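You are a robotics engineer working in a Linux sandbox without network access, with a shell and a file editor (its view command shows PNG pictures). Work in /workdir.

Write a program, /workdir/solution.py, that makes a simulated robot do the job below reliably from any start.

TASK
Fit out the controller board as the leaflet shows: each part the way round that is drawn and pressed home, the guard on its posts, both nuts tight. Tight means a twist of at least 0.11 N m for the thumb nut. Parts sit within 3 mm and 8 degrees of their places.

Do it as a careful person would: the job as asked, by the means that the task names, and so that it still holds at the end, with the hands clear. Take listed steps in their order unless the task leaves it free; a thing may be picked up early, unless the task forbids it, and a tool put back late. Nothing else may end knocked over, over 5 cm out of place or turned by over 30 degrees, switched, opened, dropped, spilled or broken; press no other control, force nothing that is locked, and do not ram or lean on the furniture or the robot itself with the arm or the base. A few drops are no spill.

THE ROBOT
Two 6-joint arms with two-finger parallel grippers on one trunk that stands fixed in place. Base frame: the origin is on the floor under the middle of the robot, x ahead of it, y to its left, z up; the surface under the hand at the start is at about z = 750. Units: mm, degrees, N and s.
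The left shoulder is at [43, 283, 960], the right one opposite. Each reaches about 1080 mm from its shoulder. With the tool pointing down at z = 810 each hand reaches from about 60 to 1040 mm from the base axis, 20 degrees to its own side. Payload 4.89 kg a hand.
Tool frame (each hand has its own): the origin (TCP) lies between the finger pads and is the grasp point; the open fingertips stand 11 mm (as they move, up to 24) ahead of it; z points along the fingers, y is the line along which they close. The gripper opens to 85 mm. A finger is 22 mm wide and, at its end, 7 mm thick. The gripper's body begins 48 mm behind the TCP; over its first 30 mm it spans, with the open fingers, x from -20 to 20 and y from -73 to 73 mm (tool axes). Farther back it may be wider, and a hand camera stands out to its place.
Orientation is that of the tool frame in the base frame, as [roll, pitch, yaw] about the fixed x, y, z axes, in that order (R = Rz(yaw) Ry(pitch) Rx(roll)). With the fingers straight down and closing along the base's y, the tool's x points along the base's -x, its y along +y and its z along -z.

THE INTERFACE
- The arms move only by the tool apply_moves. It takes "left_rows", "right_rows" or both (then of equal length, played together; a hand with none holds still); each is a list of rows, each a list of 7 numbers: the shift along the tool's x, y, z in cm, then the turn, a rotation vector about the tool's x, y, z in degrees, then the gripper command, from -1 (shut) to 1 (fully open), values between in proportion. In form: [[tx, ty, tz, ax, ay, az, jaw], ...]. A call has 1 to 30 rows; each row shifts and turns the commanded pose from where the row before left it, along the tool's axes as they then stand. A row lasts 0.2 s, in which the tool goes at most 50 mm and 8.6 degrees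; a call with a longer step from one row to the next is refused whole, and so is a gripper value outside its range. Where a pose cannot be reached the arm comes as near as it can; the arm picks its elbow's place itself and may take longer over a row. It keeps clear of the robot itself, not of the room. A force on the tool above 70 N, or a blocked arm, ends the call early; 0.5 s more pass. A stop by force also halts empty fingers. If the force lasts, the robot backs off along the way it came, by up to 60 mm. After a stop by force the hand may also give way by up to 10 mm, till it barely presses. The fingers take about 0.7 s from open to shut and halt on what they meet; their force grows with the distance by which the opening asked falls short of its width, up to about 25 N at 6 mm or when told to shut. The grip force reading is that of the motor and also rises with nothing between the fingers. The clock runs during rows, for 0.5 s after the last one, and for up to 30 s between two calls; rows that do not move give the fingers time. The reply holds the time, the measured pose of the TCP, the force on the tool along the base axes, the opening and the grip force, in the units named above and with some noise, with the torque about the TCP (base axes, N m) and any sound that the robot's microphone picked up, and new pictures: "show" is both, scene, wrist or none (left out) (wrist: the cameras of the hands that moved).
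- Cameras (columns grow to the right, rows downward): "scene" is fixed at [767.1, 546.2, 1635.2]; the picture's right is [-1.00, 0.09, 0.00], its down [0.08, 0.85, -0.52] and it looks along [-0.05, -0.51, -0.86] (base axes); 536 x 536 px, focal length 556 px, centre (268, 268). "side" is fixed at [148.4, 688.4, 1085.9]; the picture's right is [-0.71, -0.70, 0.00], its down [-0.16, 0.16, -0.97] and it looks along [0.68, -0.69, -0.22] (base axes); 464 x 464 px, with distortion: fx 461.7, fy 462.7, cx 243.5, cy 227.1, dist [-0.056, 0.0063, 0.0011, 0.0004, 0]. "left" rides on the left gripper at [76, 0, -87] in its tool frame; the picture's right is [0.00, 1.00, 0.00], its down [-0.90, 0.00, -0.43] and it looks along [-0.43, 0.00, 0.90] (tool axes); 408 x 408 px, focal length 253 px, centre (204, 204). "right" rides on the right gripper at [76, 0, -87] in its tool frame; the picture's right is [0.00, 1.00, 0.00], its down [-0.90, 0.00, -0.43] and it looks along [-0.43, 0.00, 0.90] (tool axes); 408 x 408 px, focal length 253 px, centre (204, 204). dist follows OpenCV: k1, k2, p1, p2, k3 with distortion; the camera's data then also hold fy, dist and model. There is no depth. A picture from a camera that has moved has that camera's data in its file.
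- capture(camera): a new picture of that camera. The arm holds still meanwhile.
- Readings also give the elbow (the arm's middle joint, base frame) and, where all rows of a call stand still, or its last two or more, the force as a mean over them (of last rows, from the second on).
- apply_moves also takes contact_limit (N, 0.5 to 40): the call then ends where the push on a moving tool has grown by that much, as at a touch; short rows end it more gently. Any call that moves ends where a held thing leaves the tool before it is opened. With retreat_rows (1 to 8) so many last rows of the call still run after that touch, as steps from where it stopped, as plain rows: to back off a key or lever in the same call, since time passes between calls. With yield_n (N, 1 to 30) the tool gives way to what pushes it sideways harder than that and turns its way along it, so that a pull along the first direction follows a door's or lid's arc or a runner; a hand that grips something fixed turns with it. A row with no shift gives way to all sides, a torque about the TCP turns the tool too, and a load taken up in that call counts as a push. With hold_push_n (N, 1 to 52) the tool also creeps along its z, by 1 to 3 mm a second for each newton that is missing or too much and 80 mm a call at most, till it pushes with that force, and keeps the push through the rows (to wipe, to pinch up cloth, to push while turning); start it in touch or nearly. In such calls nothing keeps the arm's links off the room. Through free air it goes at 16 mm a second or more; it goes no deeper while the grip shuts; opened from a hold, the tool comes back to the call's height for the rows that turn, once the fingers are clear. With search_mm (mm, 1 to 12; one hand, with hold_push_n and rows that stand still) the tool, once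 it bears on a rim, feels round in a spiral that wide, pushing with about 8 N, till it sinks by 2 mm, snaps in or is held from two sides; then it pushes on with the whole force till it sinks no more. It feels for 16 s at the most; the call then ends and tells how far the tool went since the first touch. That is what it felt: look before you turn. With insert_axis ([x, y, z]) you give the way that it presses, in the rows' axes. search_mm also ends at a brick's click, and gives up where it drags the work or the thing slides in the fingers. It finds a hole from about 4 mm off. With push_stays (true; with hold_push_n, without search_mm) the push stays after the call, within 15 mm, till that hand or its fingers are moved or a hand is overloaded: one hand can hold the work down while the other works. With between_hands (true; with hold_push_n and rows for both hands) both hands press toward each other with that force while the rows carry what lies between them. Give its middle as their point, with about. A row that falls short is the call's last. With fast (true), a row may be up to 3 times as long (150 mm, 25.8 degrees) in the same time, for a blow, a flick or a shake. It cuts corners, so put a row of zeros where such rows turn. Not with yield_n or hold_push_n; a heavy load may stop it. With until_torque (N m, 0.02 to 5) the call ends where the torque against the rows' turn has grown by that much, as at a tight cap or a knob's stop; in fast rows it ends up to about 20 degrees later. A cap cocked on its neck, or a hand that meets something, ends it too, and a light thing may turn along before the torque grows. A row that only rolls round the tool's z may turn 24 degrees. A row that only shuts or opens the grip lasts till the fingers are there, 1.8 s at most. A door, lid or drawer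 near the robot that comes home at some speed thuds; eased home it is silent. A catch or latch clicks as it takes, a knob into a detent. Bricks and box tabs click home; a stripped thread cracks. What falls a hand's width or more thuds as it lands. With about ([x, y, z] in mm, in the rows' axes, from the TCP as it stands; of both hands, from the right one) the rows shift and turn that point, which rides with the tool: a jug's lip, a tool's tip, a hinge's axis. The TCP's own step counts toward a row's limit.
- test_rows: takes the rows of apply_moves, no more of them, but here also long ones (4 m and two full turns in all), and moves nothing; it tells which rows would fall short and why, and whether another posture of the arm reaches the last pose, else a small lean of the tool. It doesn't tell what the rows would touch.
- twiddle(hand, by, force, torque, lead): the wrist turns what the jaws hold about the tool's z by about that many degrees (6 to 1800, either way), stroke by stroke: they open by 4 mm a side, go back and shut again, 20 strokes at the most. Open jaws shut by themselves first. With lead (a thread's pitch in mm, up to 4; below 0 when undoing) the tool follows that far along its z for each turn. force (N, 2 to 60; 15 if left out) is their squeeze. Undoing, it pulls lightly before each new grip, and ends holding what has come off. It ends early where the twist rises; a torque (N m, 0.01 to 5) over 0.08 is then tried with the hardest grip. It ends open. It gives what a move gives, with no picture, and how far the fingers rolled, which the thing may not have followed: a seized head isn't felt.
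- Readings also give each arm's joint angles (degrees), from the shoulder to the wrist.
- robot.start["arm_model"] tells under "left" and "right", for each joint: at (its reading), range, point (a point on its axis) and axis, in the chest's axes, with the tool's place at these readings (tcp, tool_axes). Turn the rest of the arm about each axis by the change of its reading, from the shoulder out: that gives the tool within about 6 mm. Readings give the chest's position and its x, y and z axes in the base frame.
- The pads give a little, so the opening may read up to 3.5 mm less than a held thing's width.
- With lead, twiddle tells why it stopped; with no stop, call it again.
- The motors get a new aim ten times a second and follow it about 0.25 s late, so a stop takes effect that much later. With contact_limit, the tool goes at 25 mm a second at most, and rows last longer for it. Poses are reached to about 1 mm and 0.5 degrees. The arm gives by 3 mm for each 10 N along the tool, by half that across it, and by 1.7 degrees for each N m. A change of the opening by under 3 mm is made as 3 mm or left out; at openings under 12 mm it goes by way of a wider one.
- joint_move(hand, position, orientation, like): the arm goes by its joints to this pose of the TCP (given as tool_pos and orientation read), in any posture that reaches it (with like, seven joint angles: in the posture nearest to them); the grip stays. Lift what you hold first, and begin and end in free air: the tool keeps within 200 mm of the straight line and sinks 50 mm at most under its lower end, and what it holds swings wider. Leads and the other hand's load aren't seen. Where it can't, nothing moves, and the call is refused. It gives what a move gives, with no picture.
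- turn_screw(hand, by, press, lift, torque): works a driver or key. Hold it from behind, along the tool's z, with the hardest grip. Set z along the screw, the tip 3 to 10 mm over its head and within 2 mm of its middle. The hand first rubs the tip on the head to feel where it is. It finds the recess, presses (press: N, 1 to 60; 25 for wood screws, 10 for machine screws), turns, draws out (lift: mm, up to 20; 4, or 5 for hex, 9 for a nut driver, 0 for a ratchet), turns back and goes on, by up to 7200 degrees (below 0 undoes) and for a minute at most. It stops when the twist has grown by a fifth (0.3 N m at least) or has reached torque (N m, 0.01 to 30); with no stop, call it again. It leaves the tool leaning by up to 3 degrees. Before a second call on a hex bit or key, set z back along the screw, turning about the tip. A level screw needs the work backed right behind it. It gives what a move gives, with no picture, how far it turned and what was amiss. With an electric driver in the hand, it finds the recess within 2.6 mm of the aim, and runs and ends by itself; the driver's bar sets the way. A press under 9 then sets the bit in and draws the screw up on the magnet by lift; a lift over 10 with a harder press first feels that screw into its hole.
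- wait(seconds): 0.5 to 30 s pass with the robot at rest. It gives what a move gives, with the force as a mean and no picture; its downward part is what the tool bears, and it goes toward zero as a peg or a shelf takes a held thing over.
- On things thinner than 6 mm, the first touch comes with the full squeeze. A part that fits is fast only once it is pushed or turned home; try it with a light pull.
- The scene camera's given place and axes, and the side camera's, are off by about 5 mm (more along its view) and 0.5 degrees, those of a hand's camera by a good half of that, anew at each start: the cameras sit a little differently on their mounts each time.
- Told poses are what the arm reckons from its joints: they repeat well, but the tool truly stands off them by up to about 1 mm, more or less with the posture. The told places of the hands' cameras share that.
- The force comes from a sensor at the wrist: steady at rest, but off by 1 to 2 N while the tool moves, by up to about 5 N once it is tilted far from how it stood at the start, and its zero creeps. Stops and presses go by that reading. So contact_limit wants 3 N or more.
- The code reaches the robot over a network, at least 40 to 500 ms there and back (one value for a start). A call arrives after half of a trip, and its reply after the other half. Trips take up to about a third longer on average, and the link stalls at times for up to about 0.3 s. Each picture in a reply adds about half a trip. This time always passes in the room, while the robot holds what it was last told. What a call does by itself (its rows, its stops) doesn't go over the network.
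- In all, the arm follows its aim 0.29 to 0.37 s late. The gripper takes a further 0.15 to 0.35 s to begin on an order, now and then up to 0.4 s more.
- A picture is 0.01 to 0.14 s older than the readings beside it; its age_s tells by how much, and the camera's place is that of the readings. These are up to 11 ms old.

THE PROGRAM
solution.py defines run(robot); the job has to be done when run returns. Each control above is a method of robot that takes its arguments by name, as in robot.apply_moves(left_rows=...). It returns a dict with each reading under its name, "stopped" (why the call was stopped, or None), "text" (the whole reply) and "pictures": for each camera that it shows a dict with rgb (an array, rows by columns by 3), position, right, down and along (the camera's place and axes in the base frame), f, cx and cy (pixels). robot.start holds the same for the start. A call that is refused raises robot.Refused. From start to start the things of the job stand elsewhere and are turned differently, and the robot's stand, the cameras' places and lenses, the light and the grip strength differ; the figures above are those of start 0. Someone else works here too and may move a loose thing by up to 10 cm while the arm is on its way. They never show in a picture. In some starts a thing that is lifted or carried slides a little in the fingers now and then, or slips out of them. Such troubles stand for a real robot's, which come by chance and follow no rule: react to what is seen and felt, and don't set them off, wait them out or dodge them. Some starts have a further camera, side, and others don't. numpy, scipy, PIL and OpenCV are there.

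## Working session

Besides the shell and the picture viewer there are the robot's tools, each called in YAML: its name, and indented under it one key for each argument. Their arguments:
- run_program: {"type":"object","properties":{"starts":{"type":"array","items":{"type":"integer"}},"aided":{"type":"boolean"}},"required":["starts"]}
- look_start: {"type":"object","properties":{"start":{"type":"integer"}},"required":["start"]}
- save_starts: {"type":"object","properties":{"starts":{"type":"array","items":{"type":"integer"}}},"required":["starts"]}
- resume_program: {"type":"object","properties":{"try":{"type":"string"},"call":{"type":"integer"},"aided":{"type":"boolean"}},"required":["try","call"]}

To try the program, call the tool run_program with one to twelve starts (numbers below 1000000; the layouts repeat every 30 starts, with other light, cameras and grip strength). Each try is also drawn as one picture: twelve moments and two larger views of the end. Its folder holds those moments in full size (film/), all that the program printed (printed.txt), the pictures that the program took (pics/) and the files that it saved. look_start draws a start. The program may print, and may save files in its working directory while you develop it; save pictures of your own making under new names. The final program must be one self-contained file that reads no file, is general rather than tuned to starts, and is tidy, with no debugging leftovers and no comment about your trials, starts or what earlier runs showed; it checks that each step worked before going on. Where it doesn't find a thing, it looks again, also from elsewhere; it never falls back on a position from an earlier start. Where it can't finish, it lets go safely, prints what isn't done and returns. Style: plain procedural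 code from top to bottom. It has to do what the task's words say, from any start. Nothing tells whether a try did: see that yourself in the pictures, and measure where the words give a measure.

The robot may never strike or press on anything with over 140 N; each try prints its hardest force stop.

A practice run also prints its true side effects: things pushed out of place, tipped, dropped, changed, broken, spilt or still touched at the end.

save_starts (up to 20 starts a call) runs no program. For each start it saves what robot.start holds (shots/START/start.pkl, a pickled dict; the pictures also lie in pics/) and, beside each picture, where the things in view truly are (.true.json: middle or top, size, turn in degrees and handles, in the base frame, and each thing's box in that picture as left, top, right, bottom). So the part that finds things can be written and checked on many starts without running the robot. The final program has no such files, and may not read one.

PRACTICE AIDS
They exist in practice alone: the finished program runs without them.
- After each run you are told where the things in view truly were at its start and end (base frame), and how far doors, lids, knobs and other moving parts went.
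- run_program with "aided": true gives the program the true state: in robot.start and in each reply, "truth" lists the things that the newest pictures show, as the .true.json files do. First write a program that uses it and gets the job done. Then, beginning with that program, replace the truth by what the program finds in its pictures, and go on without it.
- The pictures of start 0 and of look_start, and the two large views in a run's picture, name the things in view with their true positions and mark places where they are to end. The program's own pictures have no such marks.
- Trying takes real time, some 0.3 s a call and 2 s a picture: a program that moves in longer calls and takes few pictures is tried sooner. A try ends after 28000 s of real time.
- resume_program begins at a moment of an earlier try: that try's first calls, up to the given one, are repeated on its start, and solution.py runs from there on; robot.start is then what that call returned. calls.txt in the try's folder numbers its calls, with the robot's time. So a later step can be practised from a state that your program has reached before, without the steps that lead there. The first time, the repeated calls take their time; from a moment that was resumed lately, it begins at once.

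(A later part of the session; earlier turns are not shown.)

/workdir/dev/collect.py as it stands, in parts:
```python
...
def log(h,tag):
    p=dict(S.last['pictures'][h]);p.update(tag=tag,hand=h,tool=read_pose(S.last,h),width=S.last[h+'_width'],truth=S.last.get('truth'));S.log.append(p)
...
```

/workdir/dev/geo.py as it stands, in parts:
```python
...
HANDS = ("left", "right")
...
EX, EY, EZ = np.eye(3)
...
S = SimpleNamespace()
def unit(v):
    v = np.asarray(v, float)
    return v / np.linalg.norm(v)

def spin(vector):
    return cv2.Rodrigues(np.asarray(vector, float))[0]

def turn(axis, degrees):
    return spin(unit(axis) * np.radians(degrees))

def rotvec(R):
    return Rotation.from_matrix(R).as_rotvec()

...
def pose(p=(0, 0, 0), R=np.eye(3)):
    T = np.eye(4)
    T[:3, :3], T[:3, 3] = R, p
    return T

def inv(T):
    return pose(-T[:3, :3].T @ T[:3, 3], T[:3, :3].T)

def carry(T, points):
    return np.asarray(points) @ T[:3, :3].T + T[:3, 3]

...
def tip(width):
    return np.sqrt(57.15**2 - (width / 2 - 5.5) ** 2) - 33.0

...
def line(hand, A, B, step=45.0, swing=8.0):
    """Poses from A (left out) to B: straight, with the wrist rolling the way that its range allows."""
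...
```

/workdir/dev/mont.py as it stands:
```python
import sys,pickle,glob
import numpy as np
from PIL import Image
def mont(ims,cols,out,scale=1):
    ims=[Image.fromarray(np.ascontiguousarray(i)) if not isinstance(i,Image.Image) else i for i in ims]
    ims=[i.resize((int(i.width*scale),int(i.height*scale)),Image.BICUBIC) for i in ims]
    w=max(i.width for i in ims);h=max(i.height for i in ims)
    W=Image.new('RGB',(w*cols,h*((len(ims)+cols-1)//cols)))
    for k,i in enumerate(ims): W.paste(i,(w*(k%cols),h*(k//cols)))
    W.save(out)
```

```bash
cd /workdir; cat > dev/vis0.py <<'E'
MOUNT = pose([76, 0, -87], np.column_stack([EY, -EX, EZ])) @ pose(R=turn(EX, -25.43))
MATERIALS = "mat table black plug pcb purple navy red blue orange yellow brass metal white wood pins slot pad".split()
M = {name: i for i, name in enumerate(MATERIALS)}

def solid(items, spacing=1.5):
    """A model made of boxes (x0, x1, y0, y1, z0, z1, material) and upright cylinders (the same, then "round")."""
    spans = np.array([item[:6] for item in items], float).reshape(-1, 3, 2)
    shape = SimpleNamespace(lo=spans.min(2), hi=spans.max(2), material=np.array([M[item[6]] for item in items]),
                            round=np.array([len(item) > 7 for item in items]))
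    shape.middle = (shape.lo.min(0) + shape.hi.max(0)) / 2
    shape.radius = np.linalg.norm(shape.hi.max(0) - shape.lo.min(0)) / 2
    points, tangents, owners = [], [], []
    for k, (lo, hi) in enumerate(zip(shape.lo, shape.hi)):
        if shape.material[k] == M["pins"]:
            continue
        if shape.round[k]:
            r = (hi[0] - lo[0]) / 2
            a = np.linspace(0, 2 * np.pi, max(8, int(2 * np.pi * r / spacing)), endpoint=False)
            ring = np.column_stack([np.cos(a), np.sin(a), 0 * a])
            for z in (lo[2], hi[2]):
                points.append(ring * r + [*(lo[:2] + hi[:2]) / 2, z])
                tangents.append(np.cross(EZ, ring))
        else:
            for a in range(3):
                count = min(int((hi[a] - lo[a]) / spacing), 40)
                for u in (lo, hi):
                    for v in (lo, hi):
                        p = np.empty((count, 3))
                        p[:, a] = lo[a] + (np.arange(count) + 1) / (count + 1) * (hi[a] - lo[a])
                        p[:, a - 1], p[:, a - 2] = u[a - 1], v[a - 2]
                        points.append(p)
                        tangents.append(np.tile(np.eye(3)[a], (count, 1)))
        owners += [k] * (sum(map(len, points)) - len(owners))
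    shape.points, shape.tangents, shape.owners = np.vstack(points), np.vstack(tangents), np.array(owners)
    return shape

def cast(shape, T, origin, rays):
    """Depth, material and face of the first hit of each ray on a model that stands at T (inf, -1, -1: none)."""
    o, d = carry(inv(T), origin), rays @ T[:3, :3]
    depth, material, face = np.full(len(d), np.inf), np.full(len(d), -1), np.full(len(d), -1)
    if not len(d):
        return depth, material, face
    mean = unit(d.mean(0))
    cone = np.arccos(np.clip((d @ mean / np.linalg.norm(d, axis=1)).min(), -1, 1))
    to = (shape.lo + shape.hi) / 2 - o
    far = np.linalg.norm(to, axis=1)
    size = np.linalg.norm(shape.hi - shape.lo, axis=1) / 2 / far
    near = np.nonzero((size > 0.99) | (np.arccos(np.clip(to @ mean / far, -1, 1)) < cone + np.arcsin(np.minimum(size, 1))))[0]
    if not len(near):
        return depth, material, face
    step = (1 / np.where(np.abs(d) < 1e-9, 1e-9, d)).T.astype(np.float32)[:, None, :]
    a = (shape.lo[near] - o).T.astype(np.float32)[:, :, None] * step
    b = (shape.hi[near] - o).T.astype(np.float32)[:, :, None] * step
    enter, leave = np.minimum(a, b), np.maximum(a, b)
    for i in np.nonzero(shape.round[near])[0]:
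        c, r = to[near[i], :2], (shape.hi[near[i], 0] - shape.lo[near[i], 0]) / 2
        flat = (d[:, :2] ** 2).sum(1) + 1e-12
        mid = d[:, :2] @ c / flat
        half = mid**2 - (c @ c - r * r) / flat
        half = np.where(half > 0, np.sqrt(np.abs(half)), -1)
        enter[:2, i], leave[:2, i] = mid - half, mid + half
    t = enter.max(0)
    t[(t > leave.min(0)) | (t < 0)] = np.inf
    first, each = t.argmin(0), np.arange(len(d))
    depth = t[first, each]
    hit = np.isfinite(depth)
    return depth, np.where(hit, shape.material[near][first], -1), np.where(hit, enter[:, first, each].argmax(0), -1)

def cast_all(scene, origin, rays):
    depth, material, face = np.full(len(rays), np.inf), np.full(len(rays), -1), np.full(len(rays), -1)
    for shape, T in scene:
        t, m, f = cast(shape, T, origin, rays)
        nearer = t < depth
        depth, material, face = np.minimum(t, depth), np.where(nearer, m, material), np.where(nearer, f, face)
    return depth, material, face

def fingers(width):
    t, w = tip(width), width / 2
    items = []
    for s in (1, -1):
        items += [(-11, 11, s * w, s * (w + 6.4), t - 37.5, t, "pad"), (-8, 8, s * (w + 6.4), s * (w + 13), t - 42, t - 6, "pad"),
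                  (-20, 20, s * (w - 2), s * (w + 33), t - 75, t - 37, "pad")]
    return solid(items + [(-20, 20, -76, 76, -100, -48, "pad")])

def make_view(rgb, f, hand, tool, width):
    view = SimpleNamespace(rgb=rgb, f=f, hand=hand, tool=tool, width=width, size=rgb.shape[0], front=[(fingers(width), tool)])
    image = cv2.GaussianBlur(rgb.astype(np.float32), (0, 0), 0.6)
    level = cv2.GaussianBlur(image.max(2), (0, 0), 3)[:, :, None] + 25
    view.gx, view.gy = cv2.Scharr(image, -1, 1, 0) / 32 / level, cv2.Scharr(image, -1, 0, 1) / 32 / level
    return view

def camera(view):
    return view.tool @ S.mount[view.hand]

def project(view, points):
    p = carry(inv(camera(view)), points)
    return p[..., :2] / np.maximum(p[..., 2:], 1) * view.f + (view.size - 1) / 2

def rays_of(view, pixels):
    flat = (pixels - (view.size - 1) / 2) / view.f
    return np.column_stack([flat, np.ones(len(flat))]) @ camera(view)[:3, :3].T

def outline(view, shape, T, front, behind=()):
    """The model's edges that show in a picture: points and tangents in its frame, and the materials on their two sides."""
    eye = camera(view)[:3, 3]
    o = carry(inv(T), eye)
    points, tangents, owners = [shape.points], [shape.tangents], [shape.owners]
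    for k in np.nonzero(shape.round)[0]:
        lo, hi = shape.lo[k], shape.hi[k]
        c, r = (lo + hi) / 2 * (1, 1, 0), (hi[0] - lo[0]) / 2
        away = o * (1, 1, 0) - c
        if np.linalg.norm(away) > 1.2 * r:
            z = np.arange(lo[2] + 1, hi[2] - 0.5, 1.5)[:, None] * EZ
            for s in (1, -1):
                points.append(c + r * spin(EZ * s * np.arccos(r / np.linalg.norm(away))) @ unit(away) + z)
                tangents.append(np.tile(EZ, (len(z), 1)))
                owners.append(np.full(len(z), k))
    points, tangents, owners = np.vstack(points), np.vstack(tangents), np.concatenate(owners)
    world = carry(T, points)
    uv, depth = project(view, world), (world - eye) @ camera(view)[:3, 2]
    along = project(view, carry(T, points + tangents)) - uv
    length = np.linalg.norm(along, axis=1)
    keep = np.nonzero((depth > 25) & (uv.min(1) > 3) & (uv.max(1) < view.size - 4) & (length * depth > 0.3 * view.f))[0]
    keep = keep[cast(shape, T, eye, rays_of(view, uv[keep]))[0] > depth[keep] - 0.3]
    normal = along[keep] @ [[0, 1], [-1, 0]] / length[keep, None]
    count, depth = len(keep), depth[keep]
    beside = rays_of(view, np.vstack([uv[keep] - normal, uv[keep] + normal]))
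    _, material, face = cast_all([(shape, T), *behind], eye, beside)
    wide = rays_of(view, np.vstack([uv[keep] - 3 * normal, uv[keep] + 3 * normal]))
    hidden = cast_all(front, eye, wide)[0].reshape(2, count).min(0) < depth - 1 if count else np.zeros(0, bool)
    material, face = material.reshape(2, count).T, face.reshape(2, count).T
    good = ~hidden & ((material[:, 0] != material[:, 1]) | (face[:, 0] != face[:, 1]))
    return SimpleNamespace(points=points[keep][good], tangents=tangents[keep][good], owners=owners[keep][good], sides=material[good])

def seek(view, edges, T, reach):
    """For each edge point: its place, how its offset (px) changes with the place, the offset to the picture's edge, a weight."""
    C = camera(view)
    world = carry(T, edges.points)
    uv = project(view, world)
    along = project(view, carry(T, edges.points + edges.tangents)) - uv
    normal = along @ [[0, 1], [-1, 0]] / np.linalg.norm(along, axis=1, keepdims=True)
    steps = np.arange(-np.ceil(reach) - 2, np.ceil(reach) + 3)
    grid = (uv[:, None] + steps[None, :, None] * normal[:, None]).astype(np.float32)
    gx, gy = cv2.remap(view.gx, grid, None, cv2.INTER_LINEAR), cv2.remap(view.gy, grid, None, cv2.INTER_LINEAR)
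    nx, ny = normal.T.astype(np.float32)[:, :, None, None]
    across = np.sqrt(((gx * nx + gy * ny) ** 2).sum(2))
    sharp = np.maximum(across - 0.7 * np.sqrt(((gy * nx - gx * ny) ** 2).sum(2)) - 0.008, 0)[:, 2:-2]
    peak = (across[:, 2:-2] >= across[:, 1:-3]) & (across[:, 2:-2] > across[:, 3:-1])
    worth = peak * sharp / (sharp + 0.04)
    if hasattr(view, "colour"):
        cell = np.clip(np.rint(grid).astype(int), 0, view.size - 1)
        colour = view.colour[cell[:, :, 1], cell[:, :, 0]]
        worth *= LIKELY[colour[:, :-4], edges.sides[:, :1]] * LIKELY[colour[:, 4:], edges.sides[:, 1:]]
    best = (worth * np.exp(-0.5 * (steps[2:-2] / reach * 1.5) ** 2)).argmax(1)
    each = np.arange(len(uv))
    a, b, c = (across[each, best + k] for k in (1, 2, 3))
    offset = steps[best + 2] + np.clip(0.5 * (a - c) / np.minimum(a - 2 * b + c, -1e-6), -0.5, 0.5)
    local = carry(inv(C), world)
    slope = np.column_stack([normal, -(normal * local[:, :2]).sum(1) / local[:, 2]]) * view.f / local[:, 2:]
    return world, slope @ C[:3, :3].T, offset, worth[each, best]

def nudged(T, centre, step):
    """T moved by step[:3] and turned about centre by step[3:] (base axes)."""
    R = spin(step[3:])
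    return pose(centre + step[:3] - R @ centre, R) @ T
E
cat > dev/kit0.py <<'E'
def box(x,y,dx,dy,z0,z1,m,*r): return [x-dx/2,x+dx/2,y-dy/2,y+dy/2,z0,z1,m,*r]
PT=12.5
KIT={'mat':box(-20,0,196,646,-4,0,'mat'),'plate':box(0,0,144,238,0,4,'metal'),'pcb':box(0,0,130,220,PT-1.6,PT,'pcb')}
for i,y in enumerate((68,30,-8)):
    KIT['out%d'%i]=box(50,y,14,22,PT,PT+9,'plug');KIT['drv%d'%i]=box(5,y,24,19,PT,PT+9,'black')
KIT.update(rel1=box(47,-90,16,23,PT,PT+9,'black'),rel2=box(5,-90,16,23,PT,PT+9,'black'),proc=box(-40,73,21,42,PT,PT+9,'black'),disp=box(-40,14,15,29,PT,PT+9,'black'),
  f1=box(-40,-28,20,7,PT,PT+9,'black'),f2=box(-40,-55,20,7,PT,PT+9,'black'),pot=box(-40,-93,12,12,PT,PT+6,'metal'),shaft=box(-40,-93,6,6,PT+6,PT+16,'metal','round'))
for i,y in enumerate((102,-44)):
    KIT['post%d'%i]=box(5,y,7.5,7.5,PT,PT+30,'brass','round');KIT['stud%d'%i]=box(5,y,5,5,PT+30,PT+42,'metal','round')
for i,(x,y) in enumerate(((-59,-104),(-59,104),(59,-104),(59,104))): KIT['scr%d'%i]=box(x,y,5,5,PT,PT+1,'brass','round')
H=[(44,285,19,26),(44,230,19,26),(44,175,19,26),(-16,285,29,24),(-16,230,24,29),(-16,175,29,24),(-78,270,20,35),(-78,190,48,26),(44,-176,22,29),(-16,-176,29,22),(-78,-176,25,12),(-78,-231,25,12)]
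for i,h in enumerate(H): KIT['h%d'%i]=box(*h,0,10,'black')
for i,h in enumerate(((40,-275,5,60),(-50,-275,5,60))): KIT['rest%d'%i]=box(*h,0,12,'wood')
for i,h in enumerate(((-76,0,4,145),(76,0,4,145),(0,122,90,4),(0,-122,90,4))): KIT['rail%d'%i]=box(*h,0,8,'wood')
E
cat > dev/fitkit.py <<'E'
exec(open('dev/geo.py').read());exec(open('dev/vis0.py').read());exec(open('dev/kit0.py').read())
import sys;sys.path.insert(0,'dev')
from mont import *
np.set_printoptions(precision=2,suppress=True,linewidth=200)
def draw(view,shape,T,s=3,front=None):
    im=cv2.resize(view.rgb,None,fx=s,fy=s,interpolation=cv2.INTER_CUBIC)
    e=outline(view,shape,T,view.front if front is None else front)
    for u,v in (project(view,carry(T,e.points))+.5)*s: cv2.circle(im,(int(u),int(v)),1,(255,0,255),-1)
    return im
def param_jac(shape,e,T,g):
    J=np.zeros((len(g),len(shape.lo)*6));gl=g@T[:3,:3];n=np.arange(len(g))
    lo,hi=shape.lo[e.owners],shape.hi[e.owners];f=(e.points-lo)/(hi-lo)
    for a in range(3):
        J[n,e.owners*6+2*a]=gl[:,a]*(1-f[:,a]);J[n,e.owners*6+2*a+1]=gl[:,a]*f[:,a]
    return J
if __name__=='__main__':
    S.mount={};V={};K={}
    for s in (3,5,11,19,24,28):
        L=pickle.load(open(f'runs/007_start{s}/log.pkl','rb'))
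        for h in HANDS:
            S.mount[s,h]=MOUNT.copy();K[s,h]=L[0]['K'].copy()
            ps=[p for p in L[1:] if p['hand']==h]
            V[s,h]=[make_view(p['rgb'],p['f'],(s,h),p['tool'],p['width']) for p in [p for p in ps if p['tag']=='board']+[p for p in ps if p['tag']!='board'][::4]]
    K0={k:v.copy() for k,v in K.items()}
    names=list(KIT);NP=len(names)*6
    for it,reach in enumerate((9,7,6,5,5,4,4,3,3,2,2,2,1.5,1.5)):
        shape=solid([KIT[n] for n in names],3)
        A=np.zeros((NP+12*len(V),)*2);b=np.zeros(len(A));st=[]
        for i,(k,vs) in enumerate(V.items()):
            idx=np.r_[np.arange(NP),NP+12*i+np.arange(12)]
            for v in vs[:8] if it<4 else vs:
                e=outline(v,shape,K[k],v.front)
                if len(e.points)<5: continue
                P,g,r,w=seek(v,e,K[k],reach);w=w/(1+(r/(reach/3))**2)**2;C=camera(v)
                J=np.hstack([param_jac(shape,e,K[k],g)*(it>2),g,np.cross(P-K[k][:3,3],g),-g@C[:3,:3],-np.cross(P-C[:3,3],g)@C[:3,:3]])
                A[np.ix_(idx,idx)]+=J.T@(J*w[:,None]);b[idx]+=J.T@(w*r);st.append(abs(r[w>.01]))
            pr=np.r_[np.array([30,30,30,1e7,1e7,1e6])*(1 if it>2 else .01),np.array([.3,.3,.3,3e4,3e4,3e4])]
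            D=inv(MOUNT)@S.mount[k];cur=np.r_[K[k][:3,3]-K0[k][:3,3],rotvec(K[k][:3,:3]),D[:3,3],rotvec(D[:3,:3])]
            A[idx[NP:],idx[NP:]]+=pr;b[idx[NP:]]-=pr*cur
        A[np.arange(NP),np.arange(NP)]+=20
        x=np.linalg.solve(A,b)
        for j,n in enumerate(names):
            for a in range(6): KIT[n][a]+=x[j*6+a]
        for i,k in enumerate(V):
            y=x[NP+12*i:NP+12*i+12];K[k]=nudged(K[k],K[k][:3,3],y[:6]);S.mount[k]=S.mount[k]@pose(y[6:9],spin(y[9:]))
        print(it,np.median(np.concatenate(st)))
    for k in V:
        D=inv(MOUNT)@S.mount[k];print(k,K[k][:3,3]-K0[k][:3,3],np.degrees(rotvec(K[k][:3,:3])),D[:3,3],np.degrees(rotvec(D[:3,:3])))
    for n in names:
        a=np.array(KIT[n][:6]);print(n,np.array([(a[0]+a[1])/2,(a[2]+a[3])/2,a[1]-a[0],a[3]-a[2],a[4],a[5]]).round(1))
    pickle.dump((S.mount,K,KIT),open('dev/mounts007.pkl','wb'))
    mont([draw(V[k][j],shape,K[k],2)[:640] for k,j in (((28,'left'),1),((28,'left'),2),((11,'right'),3),((11,'right'),5))],2,'pics/a.png')
E
time python3 dev/fitkit.py
```

```text
0 1.834384486079216
1 1.471144050359726
2 1.2907307744026184
3 1.161532811820507
4 1.1328541934490204
5 0.975102111697197
6 0.9215728491544724
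7 0.7871978655457497
8 0.7636563628911972
9 0.5669498145580292
10 0.5442890524864197
11 0.5188927501440048
12 0.38463619351387024
13 0.3727070987224579
(3, 'left') [ 0.03 -0.25  0.79] [0.02 0.01 0.07] [-2.36  1.42 -0.74] [-0.29 -0.08  0.37]
(3, 'right') [-0.66  0.24 -0.15] [ 0.01 -0.01  0.07] [ 0.63 -0.28  1.41] [-0.21 -0.54 -0.1 ]
(5, 'left') [-0.19  0.08 -0.01] [ 0.01 -0.01 -0.02] [-0.04 -0.55  0.28] [0.11 0.01 0.15]
(5, 'right') [ 0.26 -0.27  0.33] [ 0.01 -0.   -0.05] [ 0.   -0.7   1.56] [0.35 0.06 0.09]
(11, 'left') [ 0.03 -0.31 -0.38] [-0.01 -0.   -0.08] [-0.39 -1.77  0.78] [-0.28  0.09  0.27]
(11, 'right') [-0.41  0.76  0.4 ] [ 0.01 -0.    0.05] [-0.06 -0.45 -1.3 ] [0.08 0.08 0.12]
(19, 'left') [ 0.12  0.54 -0.15] [0.   0.   0.03] [-0.49  0.05  0.86] [-0.15  0.06 -0.19]
(19, 'right') [ 0.05 -0.67 -0.06] [-0.   -0.    0.17] [-0.1  -0.78 -1.49] [-0.48  0.28 -0.19]
(24, 'left') [ 0.25 -0.01 -0.68] [-0.02 -0.   -0.01] [ 0.69 -1.55  1.06] [-0.83  0.09 -0.28]
(24, 'right') [0.19 0.11 0.45] [ 0.01 -0.   -0.04] [-1.3   0.94  0.78] [ 0.   -0.04 -0.26]
(28, 'left') [ 0.17 -0.06  0.04] [-0.01  0.01  0.  ] [ 0.83 -0.52 -0.12] [-0.7  -0.09 -0.39]
(28, 'right') [-0.21 -0.33  0.07] [0.02 0.   0.05] [ 0.11 -1.3   2.03] [ 0.05 -0.09 -0.09]
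mat [-20.3  -0.2 198.9 645.6  -3.4   0.1]
plate [  0.1  -0.3 145.7 237.8   1.1   4.2]
pcb [ -0.1   0.1 129.9 220.2  11.5  12.5]
out0 [50.  68.  14.3 22.6 12.1 21.6]
drv0 [ 5.9 67.9 25.2 19.9 12.9 21.6]
out1 [50.1 28.  14.1 22.4 12.1 21.5]
drv1 [ 6.  29.4 25.2 17.2 12.4 21.4]
out2 [50.  -8.2 14.3 21.  12.2 21.6]
drv2 [ 5.9 -8.3 25.4 18.4 13.  21.4]
rel1 [ 46.4 -89.9  16.6  21.8  12.1  21.3]
rel2 [  4.9 -89.8  17.4  22.7  12.5  21.8]
proc [-40.1  72.1  22.   43.2  12.5  21.6]
disp [-40.   13.3  16.1  28.1  12.9  21.6]
f1 [-40.1 -28.3  22.    8.9  12.5  21.6]
f2 [-40.  -55.1  21.9   9.2  12.6  21.5]
pot [-40.3 -92.8  12.   12.8  12.7  20.2]
shaft [-40.1 -92.2   5.2   6.5  18.3  29.4]
post0 [  5.6 100.6   8.1   5.9  12.1  43.3]
stud0 [  5.2 101.    4.4   5.6  43.6  54.4]
post1 [  5.6 -44.    8.2  10.4  13.4  43.6]
stud1 [  5.3 -44.3   4.6   4.2  42.4  54.6]
scr0 [ -59.5 -104.5    5.3    4.7   12.9   13.6]
scr1 [-60.  104.5   5.3   5.8  13.2  13.7]
scr2 [  59.5 -104.9    5.5    5.3   13.    13.9]
scr3 [ 59.8 104.6   5.5   3.4  13.1  13.4]
h0 [ 43.9 284.8  18.   25.8  -0.5  10.6]
h1 [ 43.9 230.   18.1  25.9  -0.4  10.6]
h2 [ 43.9 175.   18.   26.1  -0.1  10.5]
h3 [-16.1 284.8  29.   23.8  -0.1  10.7]
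h4 [-16.  229.9  23.7  28.9  -0.2  10.7]
h5 [-16.1 175.   29.   23.7  -0.2  10.7]
h6 [-78.1 269.7  20.1  34.3  -0.3  10.6]
h7 [-78.1 190.   46.9  26.   -0.1  10.7]
h8 [  42.  -174.9   20.9   29.1   -0.4   10.6]
h9 [ -18.  -174.9   28.9   21.1   -0.5   10.7]
h10 [ -79.8 -175.2   26.1   12.8   -0.6   10.5]
h11 [ -79.8 -230.    25.9   12.6   -0.4   10.5]
rest0 [  39.4 -274.7    4.3   60.1    1.3   12.1]
rest1 [ -50.1 -275.1    4.3   60.    -0.3   11.6]
rail0 [-76.   -0.    3.6 142.4  -0.2   8.3]
rail1 [ 76.4   0.    3.  143.1  -1.    7.6]
rail2 [ -0.1 121.4  88.9   3.    0.1   7.8]
rail3 [  -0.  -121.3   88.6    3.2   -0.2    7.9]
real	1m10.820s
user	2m13.023s
sys	0m1.972s
```

View /workdir/pics/a.png

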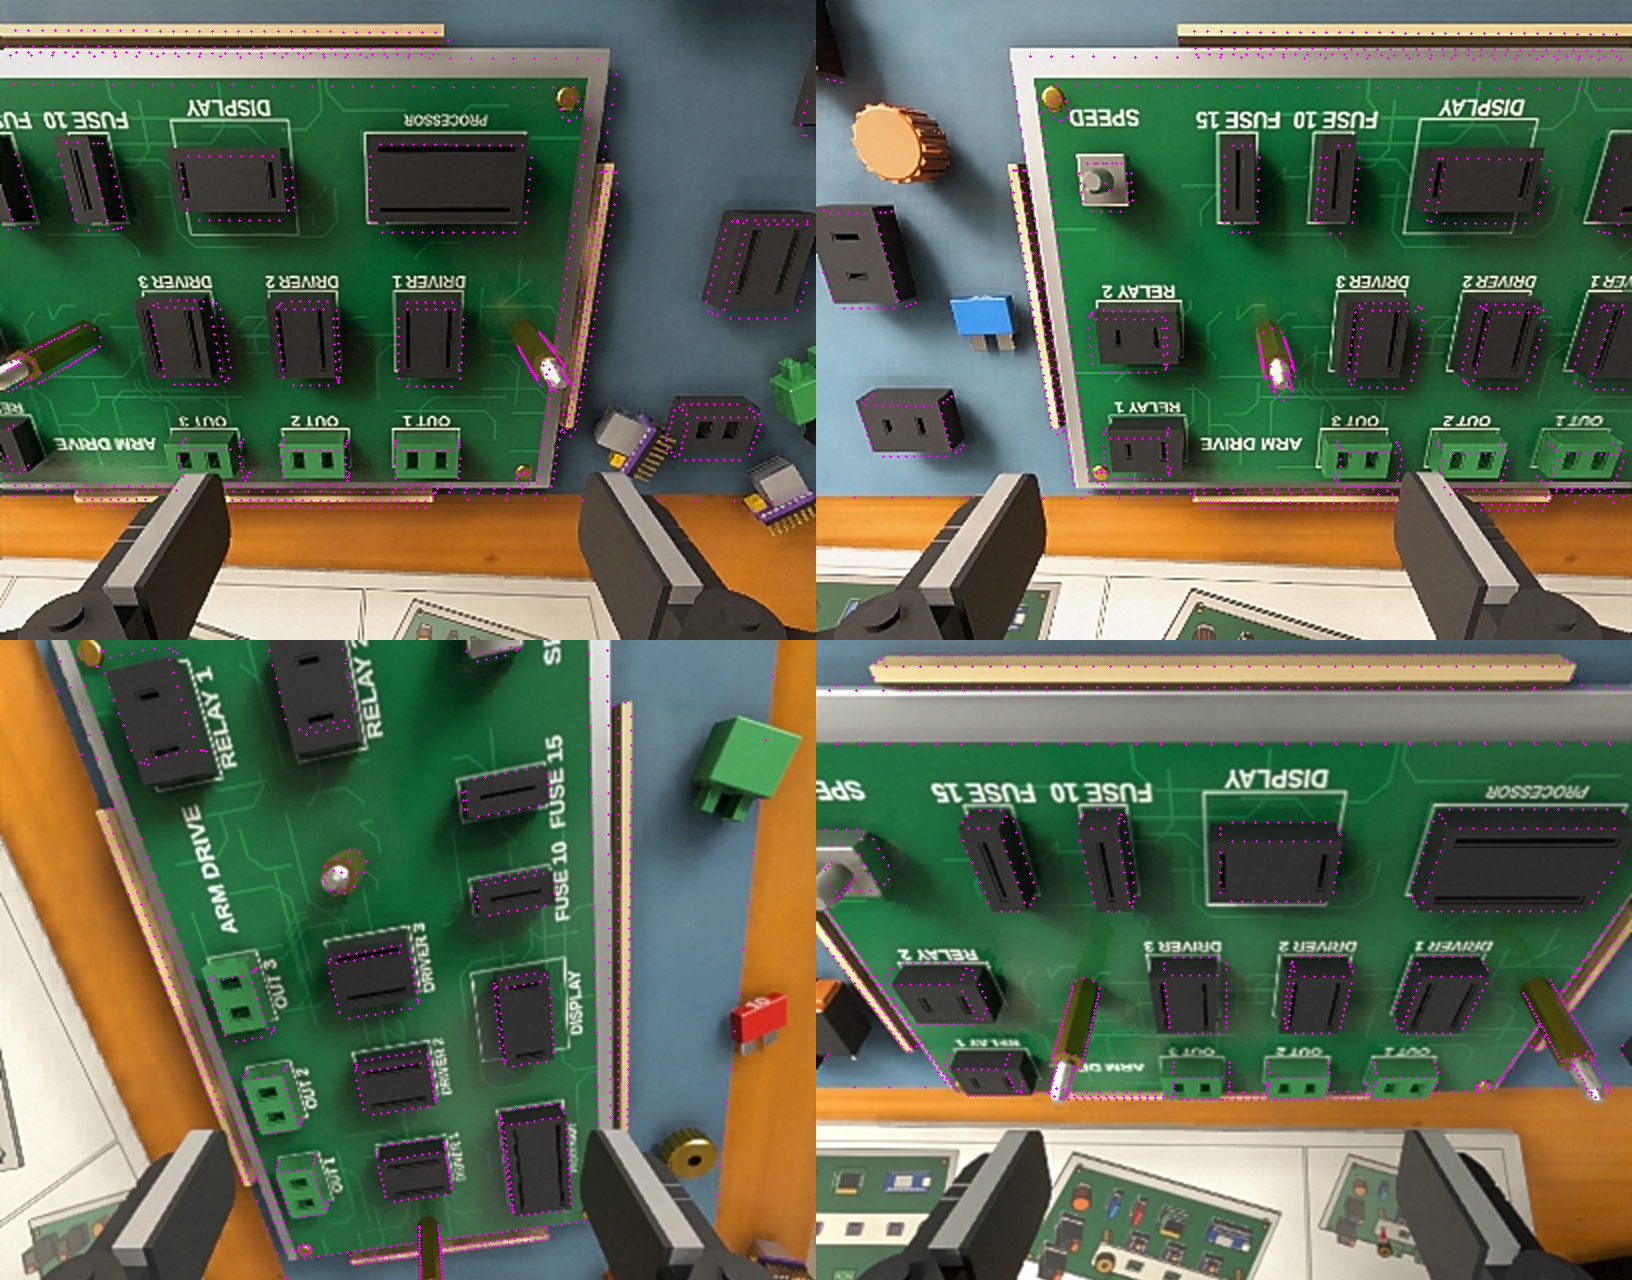

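```bash
cd /workdir; cat > dev/avg.py <<'E'
__name__='x'
exec(open('dev/fitkit.py').read())
import warnings;warnings.simplefilter('ignore')
S.mount,K,KIT=pickle.load(open('dev/mounts007.pkl','rb'))
VV=[]
for s in (3,5,11,19,24,28):
    for p in pickle.load(open(f'runs/007_start{s}/log.pkl','rb'))[1:]:
        if p['tag']=='board': VV.append(SimpleNamespace(rgb=p['rgb'],f=p['f'],hand=(s,p['hand']),tool=p['tool'],size=408))
def plane(O,A,B,ar,br,res,gam=.6,grid=10,sel=None):
    a=np.arange(ar[1],ar[0],-res);b=np.arange(br[1],br[0],-res)
    X=np.array(O)+a[:,None,None]*A+b[None,:,None]*B;acc=0;n=0
    for v in VV:
        if sel is not None and not sel(carry(inv(K[v.hand]),camera(v)[:3,3])): continue
        uv=project(v,carry(K[v.hand],X)).astype('f4');u,w=uv[...,0],uv[...,1]
        ok=((u>0)&(u<407)&(w>0)&((w<232)|((w<360)&(abs(u-204)<80))))[...,None]
        acc=acc+ok*(cv2.remap(v.rgb,uv,None,cv2.INTER_CUBIC)/255.)**gam;n=n+ok
    im=(255*np.clip((acc/np.maximum(n,1)-.12)*1.3,0,1)).astype('u1');o=im.copy()
    for t in range(-400,400,grid):
        i=int(round((ar[1]-t)/res));j=int(round((br[1]-t)/res))
        cv2.line(o,(0,i),(9999,i),(255,255,0),1);cv2.line(o,(j,0),(j,9999),(255,255,0),1)
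    im=cv2.addWeighted(im,.75,o,.25,0)
    for t in range(-400,400,grid):
        i=int(round((ar[1]-t)/res));j=int(round((br[1]-t)/res))
        cv2.putText(im,str(t),(0,i),0,.35,(255,0,0));cv2.putText(im,str(t),(j,10),0,.35,(255,0,0))
    return im
E
cat > /tmp/t.py <<'E'
exec(open('dev/avg.py').read())
mont([plane([0,0,21.6],EX,EY,(-85,85),(-130,130),1/7)],1,'pics/a.png')
E
python3 /tmp/t.py
```

```text
(no output)
```

View /workdir/pics/a.png

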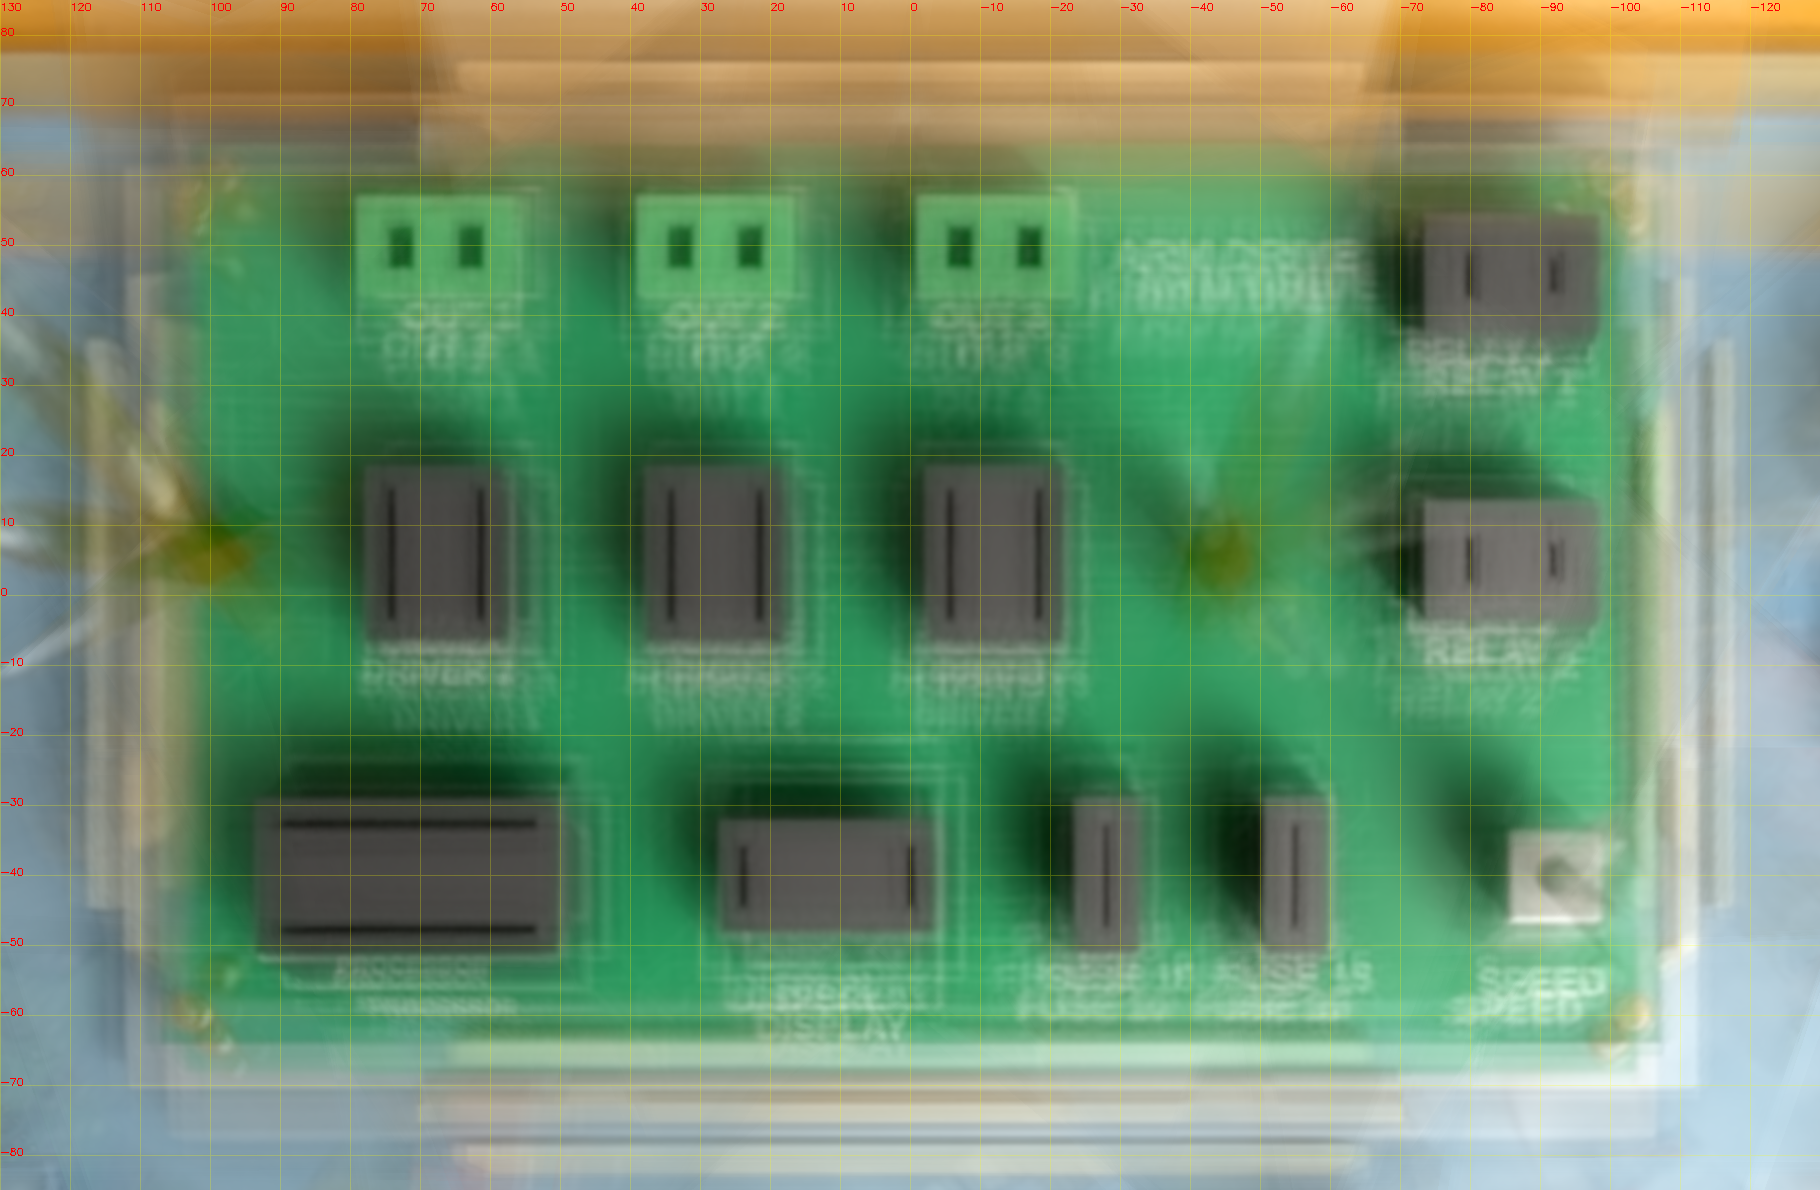

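```bash
cd /workdir; cat > dev/kit0.py <<'E'
def box(x,y,dx,dy,z0,z1,m,*r): return [x-dx/2,x+dx/2,y-dy/2,y+dy/2,z0,z1,m,*r]
PT=12.6
KIT={'mat':box(-20,0,200,646,-4,0,'mat'),'plate':box(0,0,146,236,0,4,'metal'),'pcb':box(0,0,130,220,PT-1.6,PT,'pcb')}
for i,y in enumerate((68,28,-12)):
    KIT['out%d'%i]=box(50,y,14.4,22.4,PT,PT+9,'plug');KIT['drv%d'%i]=box(6,y,25.2,20,PT,PT+9,'black')
KIT.update(rel1=box(46,-85,17.4,25,PT,PT+9,'black'),rel2=box(5,-85,17.4,25,PT,PT+9,'black'),proc=box(-40,72,22,43.2,PT,PT+9,'black'),disp=box(-40,12,16,31,PT,PT+9,'black'),
  f1=box(-40,-28,22,9,PT,PT+9,'black'),f2=box(-40,-55,22,9,PT,PT+9,'black'),pot=box(-40,-92,13,13,PT,PT+7.5,'metal'),shaft=box(-40,-92,6,6,PT+7.5,PT+17,'metal','round'))
for i,y in enumerate((100,-44)):
    KIT['post%d'%i]=box(6,y,7.5,7.5,PT,PT+31,'brass','round');KIT['stud%d'%i]=box(6,y,5,5,PT+31,PT+42,'metal','round')
for i,(x,y) in enumerate(((-60,-105),(-60,105),(60,-105),(60,105))): KIT['scr%d'%i]=box(x,y,5.4,5.4,PT,PT+1,'brass','round')
H=[(44,285,18,26),(44,230,18,26),(44,175,18,26),(-16,285,29,24),(-16,230,24,29),(-16,175,29,24),(-78,270,20,34.5),(-78,190,47,26),(42,-175,21,29),(-18,-175,29,21),(-80,-175,26,12.8),(-80,-230,26,12.8)]
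for i,h in enumerate(H): KIT['h%d'%i]=box(*h,0,10.6,'black')
for i,h in enumerate(((40,-275,6,60),(-50,-275,6,60))): KIT['rest%d'%i]=box(*h,0,12,'wood')
for i,h in enumerate(((-76,0,4,142),(76,0,4,142),(0,121,88,4),(0,-121,88,4))): KIT['rail%d'%i]=box(*h,0,8,'wood')
E
export OMP_NUM_THREADS=1 OPENBLAS_NUM_THREADS=1; python3 dev/fitkit.py | tail -n +14 | cut -c1-100 | awk 'NR<=13{print;next}{printf "%s; ",$0}' | sed 's/  */ /g'
cat > /tmp/t.py <<'E'
exec(open('dev/avg.py').read())
sel=lambda c:c[0]<-60 and abs(c[1])<40
ims=[plane([6,0,0],EZ,EY,(5,65),(85,115),1/9,sel=sel,grid=5),plane([6,0,0],EZ,EY,(5,65),(-59,-29),1/9,sel=sel,grid=5),plane([0,-92,0],EZ,EX,(5,65),(-55,-25),1/9,grid=5,sel=lambda c:c[1]>20 and c[0]<30)]
for z in (29,31,33,55): ims.append(plane([0,0,z],EX,EY,(-70,-10) if z<50 else (-24,36),(-107,-77) if z<50 else (-59,-29),1/9,grid=5))
mont(ims,7,'pics/a.png')
E
python3 /tmp/t.py
```

```text
13 0.30529099702835083
(3, 'left') [ 0.06 -0.18 0.25] [-0. 0.01 0.01] [-2.77 2.18 -0.33] [-0.06 -0.01 0.39]
(3, 'right') [-0.81 -0.01 -0.24] [ 0. -0.01 0.02] [ 1.31 -0.1 1.16] [-0.09 -0.59 -0.09]
(5, 'left') [-0.17 0.13 -0.05] [-0.01 -0. 0. ] [-0.09 -0.53 0.3 ] [0.12 0.02 0.15]
(5, 'right') [ 0.29 -0.22 0.35] [-0. 0. -0.03] [ 0.06 -0.65 1.54] [0.37 0.04 0.08]
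(11, 'left') [-0.13 -0.07 -0.07] [ 0. -0. -0.1] [ 0.97 -0.97 -0.16] [-0.15 -0.35 0.11]
(11, 'right') [-0.39 0.79 0.44] [0. 0. 0.07] [-0.11 -0.46 -1.37] [0.08 0.09 0.11]
(19, 'left') [ 0.15 0.58 -0.22] [-0.01 0.02 0.05] [-0.51 0.03 0.89] [-0.14 0.07 -0.19]
(19, 'right') [-0.05 0.2 -0.15] [ 0.02 -0. -0.03] [ 1.44 0.03 -2.39] [-0.24 -0.16 -0.11]
(24, 'left') [ 0.57 -0.71 -0.31] [ 0. -0.01 0.11] [ 0.39 -0.85 0.25] [-0.87 0.17 -0.34]
(24, 'right') [0.21 0.15 0.42] [-0.01 0. -0. ] [-1.29 0.99 0.8 ] [ 0.02 -0.04 -0.28]
(28, 'left') [ 0.39 -0.82 -0.09] [-0. -0. 0.16] [ 0.17 -0. -0.76] [-0.67 0.05 -0.41]
(28, 'right') [-0.23 -0.01 -0.05] [0.01 0. 0.01] [0.37 0.16 0.79] [ 0.27 -0.16 -0.19]
mat [-20.1 -0. 200.3 645.5 -3.5 -0.3]; plate [ -0.2 -0.2 146. 236. 2.1 5.4]; pcb [ -0.1 0. 130. 220.1 11.5 12.5]; out0 [49.8 67.9 14.4 22.5 12.7 21.8]; drv0 [ 5.9 67.9 25.2 19.9 12.7 21.5]; out1 [49.9 27.9 14.4 22.4 12.6 21.7]; drv1 [ 6. 27.9 25.1 19.8 12.5 21.5]; out2 [ 49.9 -12.1 14.3 22.3 12.5 21.6]; drv2 [ 5.9 -12. 25.3 19.7 12.7 21.6]; rel1 [ 45.8 -86. 17.3 25.1 12.9 21.6]; rel2 [ 4.9 -85.9 17.3 25.1 12.7 21.6]; proc [-40.1 72. 22.1 43.2 12.7 21.6]; disp [-40. 11.9 16.1 30.7 12.9 21.6]; f1 [-40.1 -28.1 22.1 9.3 12.7 21.7]; f2 [-40.1 -55. 22. 9.3 12.7 21.6]; pot [-40.2 -92.3 12.9 13.2 13.2 21.3]; shaft [-40. -91.9 5.2 7.3 20. 30.6]; post0 [ 5.8 99.8 8.6 8.7 13.3 43.9]; stud0 [ 6. 99.8 4.3 5.2 44.1 54.9]; post1 [ 5.6 -44.2 8.2 11.1 13.4 43.7]; stud1 [ 5.9 -44.1 5.5 3.2 44.1 54.9]; scr0 [ -60.3 -105.2 5.5 5.2 12.7 14.1]; scr1 [-60.3 104.7 5.9 6.4 13.4 13.6]; scr2 [ 59.8 -105.5 6.1 4.6 13.5 13.9]; scr3 [ 60. 104.8 5.8 5.1 13. 13.4]; h0 [ 44. 284.8 18. 25.8 -0.2 10.7]; h1 [ 44. 229.9 18. 26. -0.1 10.7]; h2 [ 43.9 174.9 18.1 26. -0. 10.7]; h3 [-16. 284.7 29. 23.8 0. 10.8]; h4 [-16. 229.8 23.5 29.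 -0.1 10.8]; h5 [-16. 174.9 29. 23.7 -0.1 10.8]; h6 [-78. 269.8 20.1 34.5 -0. 10.8]; h7 [-78. 189.9 46.9 26. -0.1 10.8]; h8 [ 41.9 -175. 20.9 29.1 -0.1 10.7]; h9 [ -18.1 -174.9 28.9 21.1 -0. 10.6]; h10 [ -80.1 -175. 25.8 13.1 -0. 10.5]; h11 [ -80.1 -229.9 25.9 12.7 -0.2 10.5]; rest0 [ 39.8 -274.9 4.8 59.6 0.9 12.3]; rest1 [ -50.5 -275. 4.8 59.9 -0.1 12.4]; rail0 [-76. -0.1 3.5 142.4 -0.5 8.4]; rail1 [ 76.4 -0. 2.9 143.1 -1.1 7.6]; rail2 [ -0.1 121.3 88.9 3.1 0.1 7.8]; rail3 [ -0.1 -121.3 88.7 3.1 -0.4 7.9]; 
```

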